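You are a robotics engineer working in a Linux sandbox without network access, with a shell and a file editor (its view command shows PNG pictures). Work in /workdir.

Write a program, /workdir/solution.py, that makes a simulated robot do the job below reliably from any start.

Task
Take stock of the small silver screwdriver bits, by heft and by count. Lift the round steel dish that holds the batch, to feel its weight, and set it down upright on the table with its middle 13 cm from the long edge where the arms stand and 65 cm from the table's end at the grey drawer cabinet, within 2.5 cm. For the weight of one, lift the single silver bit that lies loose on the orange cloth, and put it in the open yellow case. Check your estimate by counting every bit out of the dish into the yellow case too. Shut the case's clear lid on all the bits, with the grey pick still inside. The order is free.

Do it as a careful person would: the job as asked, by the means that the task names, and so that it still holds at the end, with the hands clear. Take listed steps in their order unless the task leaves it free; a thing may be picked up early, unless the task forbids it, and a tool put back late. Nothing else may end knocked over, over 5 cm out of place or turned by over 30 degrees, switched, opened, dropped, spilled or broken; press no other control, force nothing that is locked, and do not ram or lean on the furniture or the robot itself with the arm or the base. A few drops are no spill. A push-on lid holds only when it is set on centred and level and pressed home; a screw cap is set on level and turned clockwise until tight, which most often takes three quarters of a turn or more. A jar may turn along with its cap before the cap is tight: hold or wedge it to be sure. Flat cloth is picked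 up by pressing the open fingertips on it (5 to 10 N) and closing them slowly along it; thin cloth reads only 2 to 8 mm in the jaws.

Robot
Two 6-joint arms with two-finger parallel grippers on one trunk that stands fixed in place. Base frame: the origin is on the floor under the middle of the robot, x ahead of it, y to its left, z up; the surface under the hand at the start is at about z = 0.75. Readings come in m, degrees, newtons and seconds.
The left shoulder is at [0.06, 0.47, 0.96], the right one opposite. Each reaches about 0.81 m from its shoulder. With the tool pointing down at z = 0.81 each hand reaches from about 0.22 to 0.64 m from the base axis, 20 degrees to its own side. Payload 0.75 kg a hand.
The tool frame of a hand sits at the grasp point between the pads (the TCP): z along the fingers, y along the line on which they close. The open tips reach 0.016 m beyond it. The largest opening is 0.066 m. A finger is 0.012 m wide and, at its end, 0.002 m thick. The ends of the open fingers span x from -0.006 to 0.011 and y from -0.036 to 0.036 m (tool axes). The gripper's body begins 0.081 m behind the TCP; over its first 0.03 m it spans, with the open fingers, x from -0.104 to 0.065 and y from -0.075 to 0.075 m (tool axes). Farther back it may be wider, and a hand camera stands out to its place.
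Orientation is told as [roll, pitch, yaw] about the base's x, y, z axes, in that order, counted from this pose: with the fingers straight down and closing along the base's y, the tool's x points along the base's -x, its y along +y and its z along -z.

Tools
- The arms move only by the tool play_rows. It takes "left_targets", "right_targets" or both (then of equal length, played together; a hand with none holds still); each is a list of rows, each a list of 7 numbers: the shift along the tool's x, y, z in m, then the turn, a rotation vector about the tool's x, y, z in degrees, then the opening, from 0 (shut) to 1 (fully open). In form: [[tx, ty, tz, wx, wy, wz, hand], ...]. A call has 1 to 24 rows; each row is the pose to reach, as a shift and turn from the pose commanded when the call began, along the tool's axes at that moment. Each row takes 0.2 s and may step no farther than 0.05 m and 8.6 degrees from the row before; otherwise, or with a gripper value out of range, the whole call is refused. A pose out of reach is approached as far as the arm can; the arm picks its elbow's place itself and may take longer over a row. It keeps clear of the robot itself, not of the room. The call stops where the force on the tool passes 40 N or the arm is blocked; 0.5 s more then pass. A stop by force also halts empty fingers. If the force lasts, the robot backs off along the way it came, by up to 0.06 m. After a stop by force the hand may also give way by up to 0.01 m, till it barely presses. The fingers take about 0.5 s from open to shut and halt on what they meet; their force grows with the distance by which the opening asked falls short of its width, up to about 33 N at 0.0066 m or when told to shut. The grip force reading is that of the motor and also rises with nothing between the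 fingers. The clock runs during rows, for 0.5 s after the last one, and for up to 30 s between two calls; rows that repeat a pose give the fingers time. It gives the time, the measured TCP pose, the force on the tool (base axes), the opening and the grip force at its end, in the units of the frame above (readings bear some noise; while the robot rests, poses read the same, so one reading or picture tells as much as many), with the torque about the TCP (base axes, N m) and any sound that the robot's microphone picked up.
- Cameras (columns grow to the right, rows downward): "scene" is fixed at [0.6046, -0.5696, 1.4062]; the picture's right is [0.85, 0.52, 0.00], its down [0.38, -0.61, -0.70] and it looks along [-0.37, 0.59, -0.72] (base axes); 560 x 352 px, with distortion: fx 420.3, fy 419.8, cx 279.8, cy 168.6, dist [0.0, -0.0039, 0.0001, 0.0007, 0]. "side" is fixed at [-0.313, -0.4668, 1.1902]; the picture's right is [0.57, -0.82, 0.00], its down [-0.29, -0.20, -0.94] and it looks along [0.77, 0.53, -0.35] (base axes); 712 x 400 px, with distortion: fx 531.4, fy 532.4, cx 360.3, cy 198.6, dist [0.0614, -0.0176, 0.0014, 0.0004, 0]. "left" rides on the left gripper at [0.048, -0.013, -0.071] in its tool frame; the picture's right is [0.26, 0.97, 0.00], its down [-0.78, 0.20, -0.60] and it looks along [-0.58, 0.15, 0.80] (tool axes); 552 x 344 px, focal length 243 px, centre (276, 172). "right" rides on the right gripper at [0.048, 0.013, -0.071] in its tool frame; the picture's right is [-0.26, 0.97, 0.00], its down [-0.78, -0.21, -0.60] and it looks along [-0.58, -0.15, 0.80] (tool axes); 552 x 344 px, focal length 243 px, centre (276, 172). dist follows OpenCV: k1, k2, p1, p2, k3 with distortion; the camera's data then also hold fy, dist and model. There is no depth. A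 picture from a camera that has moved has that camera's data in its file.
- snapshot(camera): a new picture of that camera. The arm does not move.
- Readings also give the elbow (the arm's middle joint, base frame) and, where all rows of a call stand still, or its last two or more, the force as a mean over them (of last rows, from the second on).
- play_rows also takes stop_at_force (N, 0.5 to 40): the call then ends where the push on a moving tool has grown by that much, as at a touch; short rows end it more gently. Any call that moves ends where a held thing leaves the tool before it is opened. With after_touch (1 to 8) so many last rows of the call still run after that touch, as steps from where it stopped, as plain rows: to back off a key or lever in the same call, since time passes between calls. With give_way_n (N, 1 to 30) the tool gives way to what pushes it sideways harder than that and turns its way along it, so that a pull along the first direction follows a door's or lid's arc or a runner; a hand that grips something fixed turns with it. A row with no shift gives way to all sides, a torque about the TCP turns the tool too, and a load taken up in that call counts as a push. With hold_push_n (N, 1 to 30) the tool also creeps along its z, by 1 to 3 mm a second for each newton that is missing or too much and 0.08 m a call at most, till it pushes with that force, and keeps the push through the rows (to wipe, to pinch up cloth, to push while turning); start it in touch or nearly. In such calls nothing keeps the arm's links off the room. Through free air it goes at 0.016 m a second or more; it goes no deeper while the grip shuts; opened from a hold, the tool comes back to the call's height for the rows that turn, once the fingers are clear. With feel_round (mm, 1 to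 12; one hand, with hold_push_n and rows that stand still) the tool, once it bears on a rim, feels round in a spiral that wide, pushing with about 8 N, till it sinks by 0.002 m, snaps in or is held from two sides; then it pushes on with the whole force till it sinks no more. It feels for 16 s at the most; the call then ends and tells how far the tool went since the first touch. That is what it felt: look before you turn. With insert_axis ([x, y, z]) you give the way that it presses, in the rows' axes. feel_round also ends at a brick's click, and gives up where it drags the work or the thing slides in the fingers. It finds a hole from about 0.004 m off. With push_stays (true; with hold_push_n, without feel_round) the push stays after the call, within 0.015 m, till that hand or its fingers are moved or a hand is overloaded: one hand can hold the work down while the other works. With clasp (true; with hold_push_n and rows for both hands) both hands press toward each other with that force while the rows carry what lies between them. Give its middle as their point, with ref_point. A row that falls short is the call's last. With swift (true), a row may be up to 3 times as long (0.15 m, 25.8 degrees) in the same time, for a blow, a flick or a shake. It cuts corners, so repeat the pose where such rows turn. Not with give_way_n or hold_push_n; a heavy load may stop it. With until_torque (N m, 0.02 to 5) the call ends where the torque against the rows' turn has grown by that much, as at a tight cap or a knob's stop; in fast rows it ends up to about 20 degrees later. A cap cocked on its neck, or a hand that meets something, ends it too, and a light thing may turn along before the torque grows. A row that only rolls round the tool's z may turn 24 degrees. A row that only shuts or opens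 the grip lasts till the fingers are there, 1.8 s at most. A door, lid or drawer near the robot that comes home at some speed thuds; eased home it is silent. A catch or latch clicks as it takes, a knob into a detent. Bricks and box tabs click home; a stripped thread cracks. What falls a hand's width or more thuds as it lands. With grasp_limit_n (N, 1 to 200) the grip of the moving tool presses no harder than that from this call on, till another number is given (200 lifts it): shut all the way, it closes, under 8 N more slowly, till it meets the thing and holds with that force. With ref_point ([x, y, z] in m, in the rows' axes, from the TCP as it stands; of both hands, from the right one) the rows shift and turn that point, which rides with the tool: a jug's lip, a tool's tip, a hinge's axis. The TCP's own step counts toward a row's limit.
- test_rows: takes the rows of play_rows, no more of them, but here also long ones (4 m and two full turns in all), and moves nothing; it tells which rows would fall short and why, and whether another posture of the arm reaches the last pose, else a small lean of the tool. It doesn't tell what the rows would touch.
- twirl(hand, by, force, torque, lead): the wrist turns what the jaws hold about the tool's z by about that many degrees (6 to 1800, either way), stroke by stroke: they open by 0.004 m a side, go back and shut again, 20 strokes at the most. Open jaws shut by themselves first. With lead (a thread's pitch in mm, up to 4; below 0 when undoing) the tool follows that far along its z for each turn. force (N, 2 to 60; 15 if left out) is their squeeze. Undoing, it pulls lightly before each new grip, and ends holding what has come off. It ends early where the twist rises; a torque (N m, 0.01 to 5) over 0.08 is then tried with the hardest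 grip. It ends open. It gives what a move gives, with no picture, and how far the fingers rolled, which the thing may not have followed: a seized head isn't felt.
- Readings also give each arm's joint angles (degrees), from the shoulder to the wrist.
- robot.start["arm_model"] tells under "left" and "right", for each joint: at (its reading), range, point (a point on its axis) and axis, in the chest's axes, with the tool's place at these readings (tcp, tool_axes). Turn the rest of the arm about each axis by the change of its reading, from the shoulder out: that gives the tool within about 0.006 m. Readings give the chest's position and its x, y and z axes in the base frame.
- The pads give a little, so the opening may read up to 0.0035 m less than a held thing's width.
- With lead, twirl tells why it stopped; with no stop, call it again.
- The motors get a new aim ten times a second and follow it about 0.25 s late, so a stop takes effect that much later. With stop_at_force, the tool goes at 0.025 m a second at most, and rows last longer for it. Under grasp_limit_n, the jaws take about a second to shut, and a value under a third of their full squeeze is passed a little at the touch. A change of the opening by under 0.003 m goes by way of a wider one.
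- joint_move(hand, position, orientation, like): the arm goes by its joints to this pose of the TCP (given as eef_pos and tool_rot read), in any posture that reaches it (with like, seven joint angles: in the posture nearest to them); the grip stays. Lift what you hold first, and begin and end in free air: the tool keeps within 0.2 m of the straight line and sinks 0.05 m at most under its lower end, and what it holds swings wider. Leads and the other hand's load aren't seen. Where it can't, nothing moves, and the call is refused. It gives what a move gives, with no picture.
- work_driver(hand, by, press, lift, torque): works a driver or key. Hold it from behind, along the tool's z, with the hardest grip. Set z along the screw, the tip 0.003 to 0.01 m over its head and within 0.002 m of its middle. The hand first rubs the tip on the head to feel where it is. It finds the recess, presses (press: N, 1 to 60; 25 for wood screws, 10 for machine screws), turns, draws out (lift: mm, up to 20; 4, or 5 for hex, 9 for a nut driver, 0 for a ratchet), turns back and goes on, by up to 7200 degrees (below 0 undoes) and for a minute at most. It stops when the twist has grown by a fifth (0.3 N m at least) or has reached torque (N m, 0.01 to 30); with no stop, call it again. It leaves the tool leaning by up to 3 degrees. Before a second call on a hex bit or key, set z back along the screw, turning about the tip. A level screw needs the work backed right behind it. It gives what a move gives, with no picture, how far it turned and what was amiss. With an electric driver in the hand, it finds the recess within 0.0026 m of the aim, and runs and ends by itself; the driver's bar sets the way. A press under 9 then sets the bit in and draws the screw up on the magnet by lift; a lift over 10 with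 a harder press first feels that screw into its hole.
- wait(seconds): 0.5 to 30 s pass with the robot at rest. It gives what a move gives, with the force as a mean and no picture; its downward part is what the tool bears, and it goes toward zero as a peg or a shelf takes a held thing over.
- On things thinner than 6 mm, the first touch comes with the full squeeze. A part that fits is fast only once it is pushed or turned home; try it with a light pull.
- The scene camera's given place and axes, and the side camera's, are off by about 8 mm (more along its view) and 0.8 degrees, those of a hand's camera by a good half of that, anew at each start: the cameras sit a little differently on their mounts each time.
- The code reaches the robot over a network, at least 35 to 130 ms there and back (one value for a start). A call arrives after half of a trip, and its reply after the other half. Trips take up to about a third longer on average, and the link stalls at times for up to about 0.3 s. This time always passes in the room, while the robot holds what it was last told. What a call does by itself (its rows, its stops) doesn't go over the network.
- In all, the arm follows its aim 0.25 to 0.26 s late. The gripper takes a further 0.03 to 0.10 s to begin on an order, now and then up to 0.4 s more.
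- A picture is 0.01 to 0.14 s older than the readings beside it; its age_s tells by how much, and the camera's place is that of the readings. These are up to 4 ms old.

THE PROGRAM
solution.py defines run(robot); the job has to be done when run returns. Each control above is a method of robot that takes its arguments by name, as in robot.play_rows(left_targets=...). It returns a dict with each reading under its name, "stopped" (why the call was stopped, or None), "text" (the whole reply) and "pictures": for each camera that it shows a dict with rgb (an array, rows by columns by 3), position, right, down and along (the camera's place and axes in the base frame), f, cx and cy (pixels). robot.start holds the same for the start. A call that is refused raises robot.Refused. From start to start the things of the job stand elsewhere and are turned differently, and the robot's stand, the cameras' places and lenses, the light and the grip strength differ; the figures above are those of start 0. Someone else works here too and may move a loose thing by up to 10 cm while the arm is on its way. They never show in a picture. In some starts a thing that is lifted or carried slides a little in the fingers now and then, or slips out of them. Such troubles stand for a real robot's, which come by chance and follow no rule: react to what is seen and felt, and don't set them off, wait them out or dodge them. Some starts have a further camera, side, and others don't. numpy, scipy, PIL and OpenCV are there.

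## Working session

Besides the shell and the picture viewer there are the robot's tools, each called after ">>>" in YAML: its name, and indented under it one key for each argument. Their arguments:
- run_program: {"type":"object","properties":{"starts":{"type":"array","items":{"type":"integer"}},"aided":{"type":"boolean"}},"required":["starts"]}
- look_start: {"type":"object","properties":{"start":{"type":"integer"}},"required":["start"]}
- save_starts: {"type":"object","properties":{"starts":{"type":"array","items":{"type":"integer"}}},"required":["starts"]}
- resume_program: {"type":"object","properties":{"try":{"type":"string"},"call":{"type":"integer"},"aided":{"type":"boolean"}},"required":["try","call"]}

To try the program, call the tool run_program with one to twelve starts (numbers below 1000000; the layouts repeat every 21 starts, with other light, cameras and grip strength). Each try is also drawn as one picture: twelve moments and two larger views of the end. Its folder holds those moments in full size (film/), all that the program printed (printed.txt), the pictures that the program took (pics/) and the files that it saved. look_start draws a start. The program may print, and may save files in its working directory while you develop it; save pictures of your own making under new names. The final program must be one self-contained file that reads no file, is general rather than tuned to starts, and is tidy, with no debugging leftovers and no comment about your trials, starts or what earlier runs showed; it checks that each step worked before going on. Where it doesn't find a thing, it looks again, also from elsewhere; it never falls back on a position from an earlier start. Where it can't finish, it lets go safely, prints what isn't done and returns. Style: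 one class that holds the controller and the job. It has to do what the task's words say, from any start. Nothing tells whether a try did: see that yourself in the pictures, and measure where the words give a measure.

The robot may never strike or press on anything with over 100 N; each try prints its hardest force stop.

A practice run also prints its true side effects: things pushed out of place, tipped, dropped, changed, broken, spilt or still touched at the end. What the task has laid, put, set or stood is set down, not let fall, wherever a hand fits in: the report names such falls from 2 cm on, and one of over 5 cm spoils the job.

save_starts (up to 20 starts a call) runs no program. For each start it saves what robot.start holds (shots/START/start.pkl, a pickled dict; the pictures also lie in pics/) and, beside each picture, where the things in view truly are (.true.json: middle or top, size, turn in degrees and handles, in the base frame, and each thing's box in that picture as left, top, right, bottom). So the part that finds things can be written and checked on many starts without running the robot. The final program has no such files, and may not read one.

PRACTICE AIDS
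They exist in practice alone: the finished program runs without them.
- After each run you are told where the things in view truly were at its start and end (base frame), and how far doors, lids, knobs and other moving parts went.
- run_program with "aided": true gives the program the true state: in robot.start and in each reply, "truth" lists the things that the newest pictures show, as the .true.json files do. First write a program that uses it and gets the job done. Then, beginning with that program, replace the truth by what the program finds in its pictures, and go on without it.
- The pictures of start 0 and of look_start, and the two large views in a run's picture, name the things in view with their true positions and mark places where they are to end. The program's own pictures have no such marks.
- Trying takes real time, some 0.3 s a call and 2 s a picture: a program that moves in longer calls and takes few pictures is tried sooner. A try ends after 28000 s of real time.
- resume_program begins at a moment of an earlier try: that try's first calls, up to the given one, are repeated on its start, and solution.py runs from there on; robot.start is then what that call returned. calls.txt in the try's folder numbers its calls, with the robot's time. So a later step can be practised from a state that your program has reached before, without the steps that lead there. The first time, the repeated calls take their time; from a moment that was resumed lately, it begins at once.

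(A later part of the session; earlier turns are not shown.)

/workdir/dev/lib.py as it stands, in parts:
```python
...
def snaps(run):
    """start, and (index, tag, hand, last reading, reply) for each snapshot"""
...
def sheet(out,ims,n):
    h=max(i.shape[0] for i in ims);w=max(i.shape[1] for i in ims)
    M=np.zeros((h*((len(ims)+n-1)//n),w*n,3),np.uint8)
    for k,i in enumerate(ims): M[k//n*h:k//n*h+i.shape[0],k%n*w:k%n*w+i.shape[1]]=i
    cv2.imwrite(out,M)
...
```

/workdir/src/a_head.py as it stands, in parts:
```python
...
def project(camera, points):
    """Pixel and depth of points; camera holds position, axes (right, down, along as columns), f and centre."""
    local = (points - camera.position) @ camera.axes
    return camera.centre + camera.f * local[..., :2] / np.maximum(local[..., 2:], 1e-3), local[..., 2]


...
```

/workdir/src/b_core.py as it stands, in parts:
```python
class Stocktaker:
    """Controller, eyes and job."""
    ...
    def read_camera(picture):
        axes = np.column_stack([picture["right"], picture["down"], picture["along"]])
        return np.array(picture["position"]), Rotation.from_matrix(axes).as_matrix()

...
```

View /workdir/view/a.png

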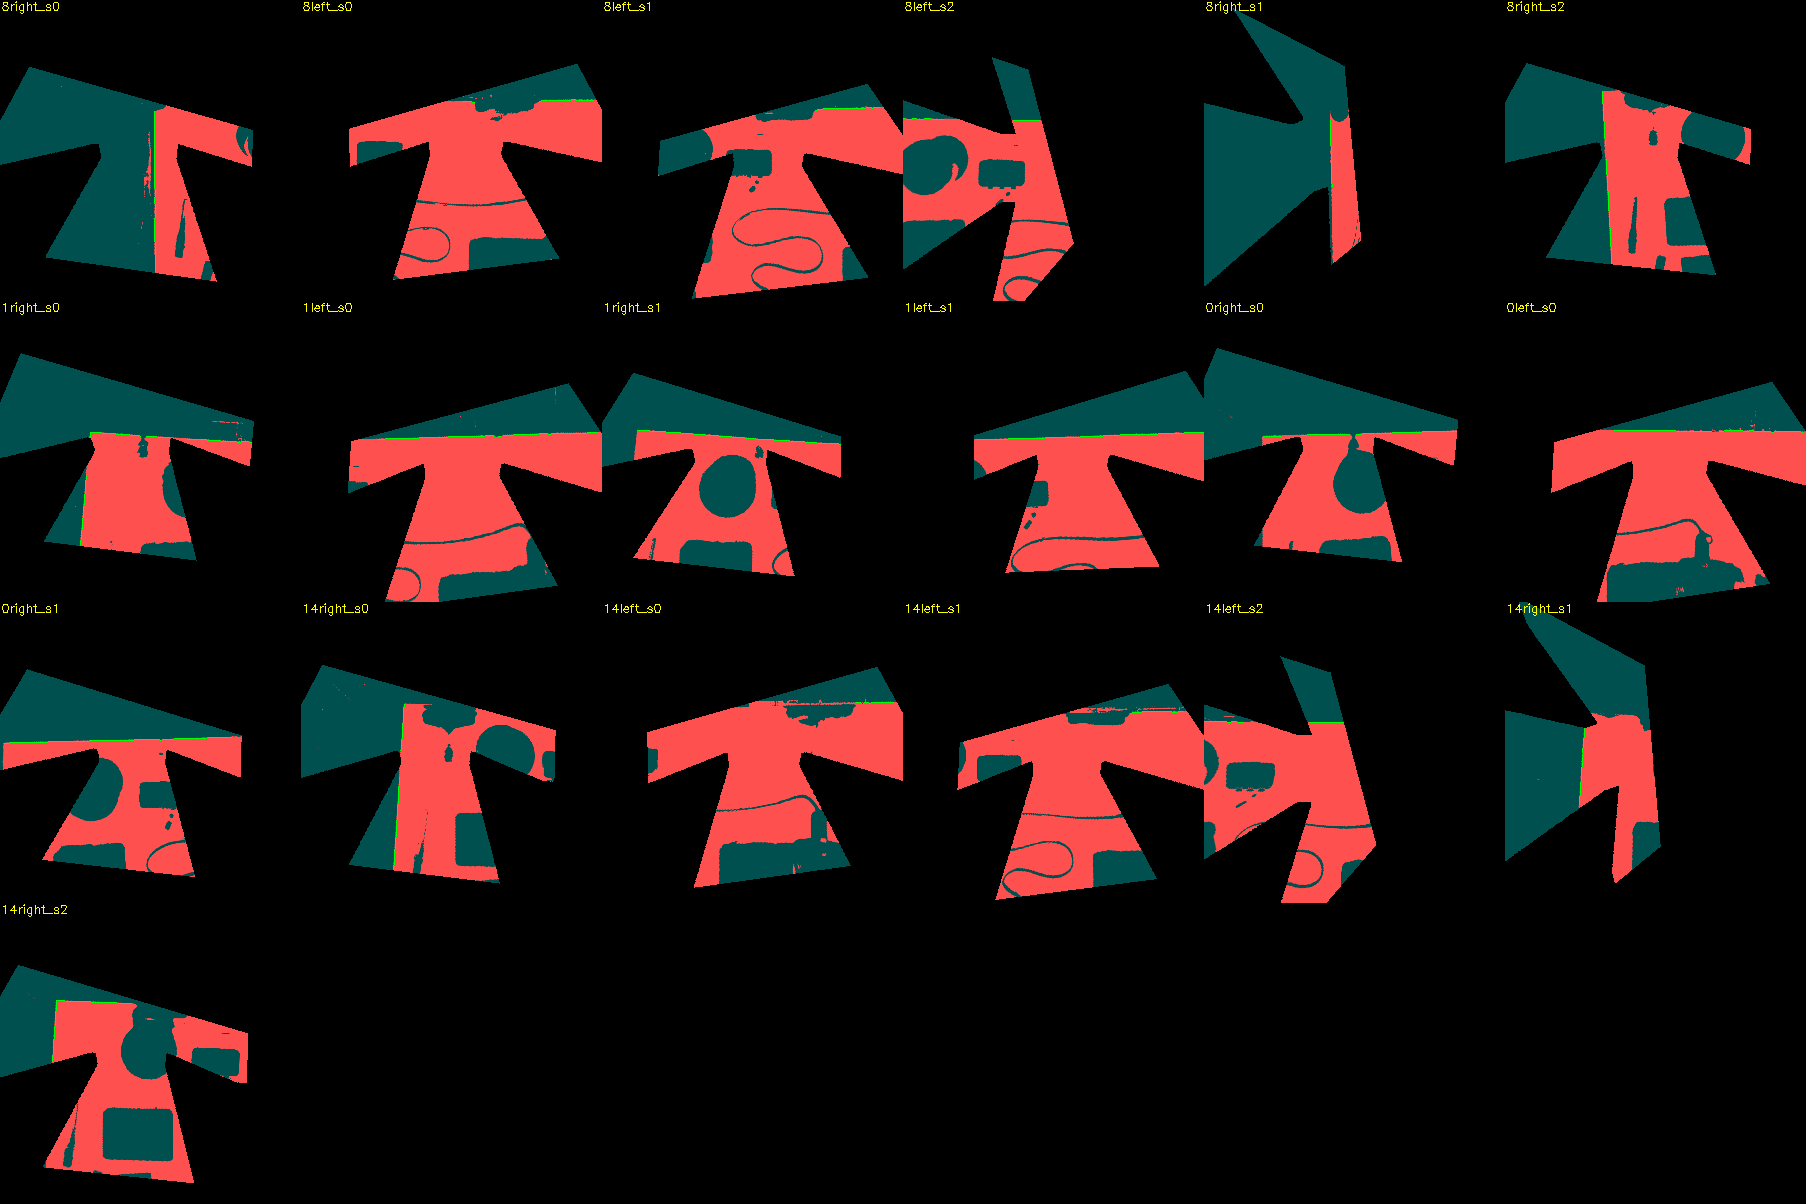

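```bash
cd /workdir && cat > dev/slab.py <<'EOF'
exec(open('dev/lib.py').read())
start,S=snaps('006_start0');ims=[]
pics=[start['pictures']['scene'],start['pictures']['side'],S[0][4]['pictures']['right']]
for p in pics:
    pos,ax=Stocktaker.read_camera(p);cam=SimpleNamespace(position=pos,axes=ax,f=p['f'],centre=np.array([p['cx'],p['cy']]))
    im=np.uint8(255*(p['rgb'][:,:,::-1]/255.)**0.55).copy()
    for (x,z),c in(((0.12,0.83),(0,0,255)),((0.15,0.83),(0,255,0)),((0.15,0.80),(255,0,0)),((0.12,0.80),(255,255,0))):
        u,d=project(cam,np.array([[x,y,z] for y in np.arange(-0.6,0.6,0.03)]))
        for a in u[d>0.02]:cv2.circle(im,tuple(np.round(a).astype(int).tolist()),1,c,-1)
    ims.append(im)
sheet('view/a.png',ims,3)
EOF
python dev/slab.py
```

```text
(no output)
```

View /workdir/view/a.png

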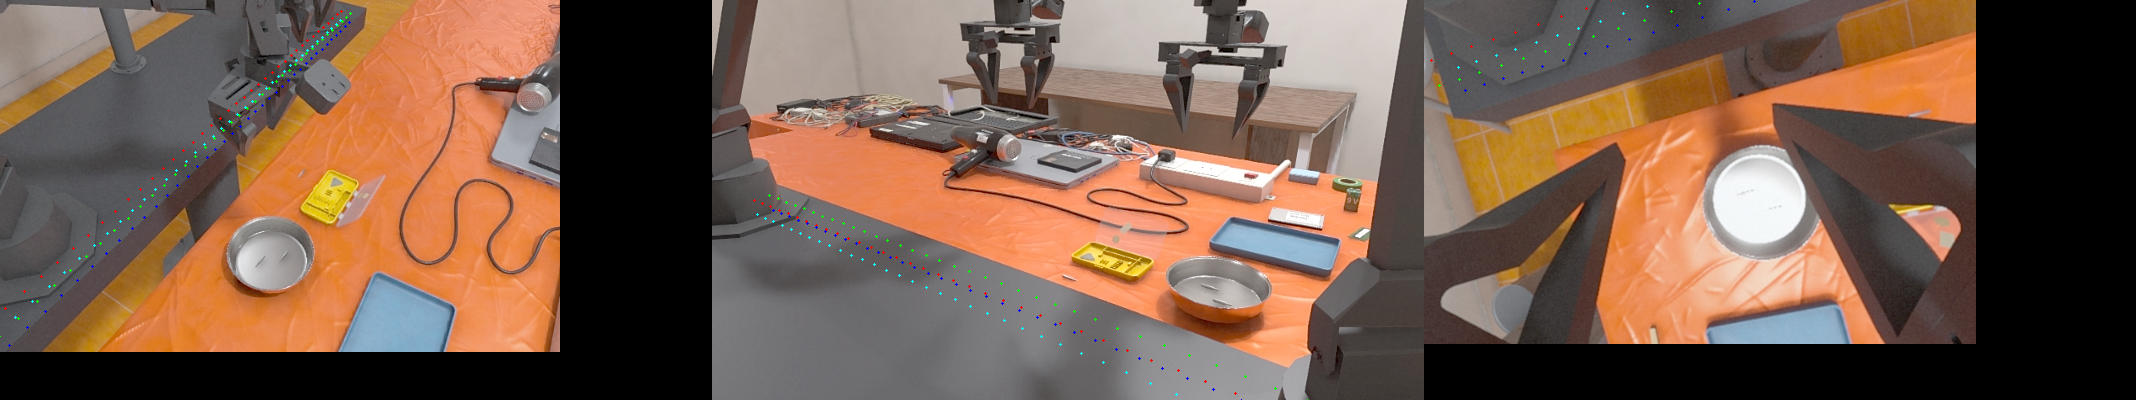

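```bash
cd /workdir && ls -la . src dev && cat src/a_head.py
```

```text
.:
total 76
drwxr-xr-x 10 agent agent  4096 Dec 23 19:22 .
drwxr-xr-x 22 root  root   4096 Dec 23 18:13 ..
drwxr-xr-x  2 agent agent  4096 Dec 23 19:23 cache
drwxr-xr-x  2 agent agent  4096 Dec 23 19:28 dev
drwxr-xr-x  2 agent agent  4096 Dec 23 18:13 pics
drwxr-xr-x 18 agent agent  4096 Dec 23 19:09 runs
drwxr-xr-x 42 agent agent  4096 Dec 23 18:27 shots
-rw-r--r--  1 agent agent 35789 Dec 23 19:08 solution.py
drwxr-xr-x  2 agent agent  4096 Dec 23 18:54 src
drwxr-xr-x  3 agent agent  4096 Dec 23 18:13 start0
drwxr-xr-x  2 agent agent  4096 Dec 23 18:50 view

dev:
total 1264
drwxr-xr-x  2 agent agent    4096 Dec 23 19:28 .
drwxr-xr-x 10 agent agent    4096 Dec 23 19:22 ..
-rw-r--r--  1 agent agent    1214 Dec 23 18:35 an1.py
-rw-r--r--  1 agent agent    1359 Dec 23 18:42 an2.py
-rw-r--r--  1 agent agent    1161 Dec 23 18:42 an3.py
-rw-r--r--  1 agent agent    2890 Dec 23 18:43 an4.py
-rw-r--r--  1 agent agent     962 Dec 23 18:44 an5.py
-rw-r--r--  1 agent agent    3106 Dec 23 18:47 an6.py
-rw-r--r--  1 agent agent    2181 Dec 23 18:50 an7.py
-rw-r--r--  1 agent agent    1815 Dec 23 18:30 base.py
-rw-r--r--  1 agent agent    1661 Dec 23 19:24 bits.py
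-rw-r--r--  1 agent agent    1038 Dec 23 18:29 camerr.py
-rw-r--r--  1 agent agent     498 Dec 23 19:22 collect.py
-rw-r--r--  1 agent agent    1214 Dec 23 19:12 crops.py
-rw-r--r--  1 agent agent    2949 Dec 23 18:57 exp1.py
-rw-r--r--  1 agent agent    5868 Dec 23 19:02 exp2.py
-rw-r--r--  1 agent agent    2923 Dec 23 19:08 exp3.py
-rw-r--r--  1 agent agent    4556 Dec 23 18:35 fit.py
-rw-r--r--  1 agent agent    1859 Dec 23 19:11 fitmask.py
-rw-r--r--  1 agent agent    1176 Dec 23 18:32 kin.py
-rw-r--r--  1 agent agent    2171 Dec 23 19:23 lib.py
-rw-r--r--  1 agent agent     655 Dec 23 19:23 marks.py
-rw-r--r--  1 agent agent     591 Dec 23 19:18 masks.py
-rw-r--r--  1 agent agent     545 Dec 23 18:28 mont.py
-rw-r--r--  1 agent agent     858 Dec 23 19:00 pics.py
-rw-r--r--  1 agent agent 1154646 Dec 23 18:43 poses.pkl
-rw-r--r--  1 agent agent     578 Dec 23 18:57 rec.py
-rw-r--r--  1 agent agent    1903 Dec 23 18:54 replay.py
-rw-r--r--  1 agent agent     806 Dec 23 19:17 rp.py
-rw-r--r--  1 agent agent     578 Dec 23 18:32 sheet.py
-rw-r--r--  1 agent agent     686 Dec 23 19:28 slab.py
-rw-r--r--  1 agent agent     647 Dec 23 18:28 summ.py
-rw-r--r--  1 agent agent     650 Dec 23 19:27 tab.py

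src:
total 48
drwxr-xr-x  2 agent agent  4096 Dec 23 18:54 .
drwxr-xr-x 10 agent agent  4096 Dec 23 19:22 ..
-rw-r--r--  1 agent agent  8325 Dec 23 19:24 a_head.py
-rw-r--r--  1 agent agent 27927 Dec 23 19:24 b_core.py
"""Take stock of the screwdriver bits: heft the dish and one bit, count all bits into the case, shut it.

The hand cameras do all the finding. Every picture is matched against the outlines of the table, the case and
the dish; a Kalman filter turns these matches into the places of the things and into the errors of each arm's
readings. Poses are those of the middle of the fingertips: [x, y, z, yaw, roll, pitch], in metres and degrees.
"""
from itertools import product
from types import SimpleNamespace

import cv2
import numpy as np
from scipy.ndimage import map_coordinates
from scipy.optimize import least_squares
from scipy.spatial.transform import Rotation

# The robot.
HANDS = ("right", "left")
SIDE = {"right": -1.0, "left": 1.0}
JOINTS = [0, 1, 3, 4, 5, 6]
DOWN = np.diag([-1.0, 1.0, -1.0])
TIP = np.array([0.003, 0.0, 0.016])  # middle of the fingertips, tool frame
FULL_GAP = 0.066
FINGER_HULLS = [  # two convex bodies that cover a finger: tool frame, mm, y counted from its pad
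    [(9, 0, 16), (-1.4, 0, 16), (-25, 6, -53), (20, 31, -47), (25, 6, -51)],
    [(19, 5, -34), (18, 41, -36), (16, 43, -46), (12, 6, -62), (-18, 52, -72), (-27, 7, -54), (-10, 8, -40)]]
WRIST_TO_TIP = 0.216
STRETCH = 0.588  # farthest that the wrist is taken from the shoulder
JOINT_DRAG = np.radians([0.19, 0.0, 0.35, 0.25, 0.22, 0.2])  # how far a joint trails its command
SHOULDER_LAG = np.radians([[0, 1.7, -0.4, 0, 0.4, 0], [0, -0.5, -0.1, 0, 0.05, 0]])  # rising, sinking

# The things. The case's axes: u towards the hinge, v along it.
TABLE_Z = 0.75
GOAL_ON_TABLE = np.array([0.13, 0.65])
DISH_RADIUS, DISH_RIM_Z, DISH_FLOOR_Z, DISH_FLOOR_RADIUS = 0.075, 0.792, 0.7635, 0.055
CASE_HALF, CASE_CORNER, CASE_RIM_Z, CASE_FLOOR_Z = np.array([0.036, 0.0653]), 0.011, 0.761, 0.754
CASE_RIBS = [((-0.030, -0.039), (0.030, -0.039)), ((0.0195, -0.035), (0.0195, 0.027))]
BIT_LENGTH, BIT_WIDTH, BIT_RASTER = 0.028, 0.004, 0.001
LEVEL = {"cloth": TABLE_Z, "dish": DISH_FLOOR_Z, "case": CASE_FLOOR_Z}

# The filter's state: for each arm six joint offsets and the shift and tilt of its base; x, y, yaw of each thing.
STATE = {"right": slice(0, 12), "left": slice(12, 24),
         "table": slice(24, 27), "case": slice(27, 30), "dish": slice(30, 33)}
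ARM_SIGMA = np.r_[np.radians([1.0, 0.4, 0.6, 2.6, 2.2, 2.4]), [0.004] * 3, np.radians([0.3] * 3)]
LOOSE = {"case": [0.1, 0.1, 0.7], "dish": [0.1, 0.1, 0.0001]}  # spread of a thing that may have been moved
VIEW_SIGMA = np.r_[[0.0005] * 3, np.radians([0.13] * 3)]  # what is left to each single picture


class GiveUp(Exception):
    """A step cannot be done."""


def turn(vector):
    """Rotation matrix of a rotation vector in radians."""
    return cv2.Rodrigues(np.array(vector, float))[0]


def turn_of(matrix):
    return Rotation.from_matrix(matrix).as_rotvec()


def tool_axes(pose):
    return Rotation.from_euler("ZXY", pose[3:6], degrees=True).as_matrix() @ DOWN


def heading(angle):
    return np.array([np.cos(angle), np.sin(angle)])


def to_world(place, points):
    """Points given in the axes of a thing that lies at place = (x, y, yaw), in the base frame."""
    c, s = heading(place[2])
    return np.asarray(points) @ np.array([[c, s], [-s, c]]) + place[:2]


def to_local(place, points):
    c, s = heading(place[2])
    return (np.asarray(points) - place[:2]) @ np.array([[c, -s], [s, c]])


def at_height(points, z):
    points = np.asarray(points, float)
    return np.concatenate([points, np.full(points.shape[:-1] + (1,), z)], axis=-1)


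def wrap(angle, period):
    return (angle + period / 2) % period - period / 2


def outline(thing):
    """Points along a thing's outline in its own axes, their outward normals and their height."""
    if thing == "dish":
        normals = heading(np.linspace(0, 2 * np.pi, 90, endpoint=False)).T
        return DISH_RADIUS * normals, normals, DISH_RIM_Z
    if thing == "table":
        run = np.arange(0.02, 1.1, 0.012)[:, None]
        return (np.vstack([run * [0, 1], run[:60] * [1, 0]]),
                np.array([[-1.0, 0]] * len(run) + [[0, -1.0]] * 60), TABLE_Z)
    core = CASE_HALF - CASE_CORNER
    quarter = ([((core[0], v), (1, 0)) for v in np.linspace(0.016, core[1], 11)]
               + [((u, core[1]), (0, 1)) for u in np.linspace(0.002, core[0], 8)]
               + [(core, heading(a)) for a in np.radians([22, 45, 68])])
    cores, normals = np.vstack([np.array(quarter) * s for s in product((1, -1), repeat=2)]).transpose(1, 0, 2)
    return cores + CASE_CORNER * normals, normals, CASE_RIM_Z


def finger_edges(gap, side):
    """Start, run and outward sense in the picture of the three edges that outline a finger (tool frame)."""
    near, far = np.array([0.009, side * gap / 2, 0.016]), np.array([-0.0014, side * gap / 2, 0.016])
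    return [(near, far - near, -side),
            (far, 0.030 * np.array([-0.352, side * 0.094, -1]), -side),
            (near, 0.022 * np.array([0.173, side * 0.521, -1]), side)]


def project(camera, points):
    """Pixel and depth of points; camera holds position, axes (right, down, along as columns), f and centre."""
    local = (points - camera.position) @ camera.axes
    return camera.centre + camera.f * local[..., :2] / np.maximum(local[..., 2:], 1e-3), local[..., 2]


def sample(image, pixels, outside=0.0):
    return map_coordinates(image, [pixels[..., 1], pixels[..., 0]], order=1, cval=outside, output=np.float32)


def find_edges(image, pixels, normals, window):
    """Along each normal, the place of the steepest fall of the image, and that fall over one pixel."""
    steps = np.arange(-window - 1, window + 1.01, 0.5)
    profile = sample(image, pixels[:, None] + steps[:, None] * normals[:, None], np.nan)
    fall = np.nan_to_num(profile[:, :-2] - profile[:, 2:])
    rows, peak = np.arange(len(fall)), fall[:, 1:-1].argmax(1) + 1
    before, best, after = fall[rows, peak - 1], fall[rows, peak], fall[rows, peak + 1]
    offset = steps[peak + 1] + 0.25 * np.clip((before - after) / np.minimum(before - 2 * best + after, -1e-9), -1, 1)
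    return pixels + offset[:, None] * normals, best


def picture_normals(camera, points, tangents):
    """Pixels of points on a curve and the unit normals of the curve's image there."""
    pixels = project(camera, points)[0]
    run = project(camera, points + 1e-4 * tangents)[0] - pixels
    run /= np.linalg.norm(run, axis=1, keepdims=True) + 1e-12
    return pixels, run[:, ::-1] * [1, -1]


def grid(centre, half, step):
    """A square raster of x, y round centre: rows run along x, columns along y."""
    ticks = np.arange(-round(half / step), round(half / step) + 1) * step
    return np.stack(np.meshgrid(ticks + centre[0], ticks + centre[1], indexing="ij"), axis=-1)


def correlate(image, kernel):
    return cv2.filter2D(np.float32(image), -1, np.float32(kernel), borderType=cv2.BORDER_CONSTANT)


def peak_of(score):
    return np.unravel_index(np.argmax(score), score.shape)


def surroundings(image):
    return cv2.medianBlur(np.uint8(np.clip(255 * image + 0.5, 0, 255)), 15) / np.float32(255)


def bars(places, marks, allowed, least):
    """Bit-sized bars in a raster of marks, best first, as (x, y, angle, score)."""
    angles, scores = np.radians(np.arange(0, 180, 7.5)), []
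    for angle in angles:
        frame = np.array([0, 0, angle])
        along, across = np.moveaxis(to_local(frame, grid((0, 0), 0.006, BIT_RASTER)), -1, 0)
        kernel = np.exp(-(across / 0.002) ** 2 - (along / 0.0045) ** 4)
        piece = correlate(marks, kernel / kernel.sum())

        def at(*offsets):
            return [cv2.warpAffine(piece, np.array([[1, 0, -column], [0, 1, -row]]), piece.shape[::-1])
                    for row, column in to_world(frame, offsets) / BIT_RASTER]

        thirds, ends = at((-0.009, 0), (0, 0), (0.009, 0)), at((-0.021, 0), (0.021, 0))
        flanks = at(*product((-0.008, 0, 0.008), (-0.007, 0.007)))
        scores.append((np.min(thirds, 0) + np.mean(thirds, 0)) / 2 - 0.8 * np.maximum(*ends) - np.mean(flanks, 0))
    best, angle = np.max(scores, 0) * allowed, angles[np.argmax(scores, 0)]
    found = []
    while best.max() > least and len(found) < 20:
        peak = peak_of(best)
        found.append(np.r_[places[peak], angle[peak], best[peak]])
        best[(np.abs(to_local(found[-1], places)) < [0.02, 0.006]).all(-1)] = 0
    return found
```

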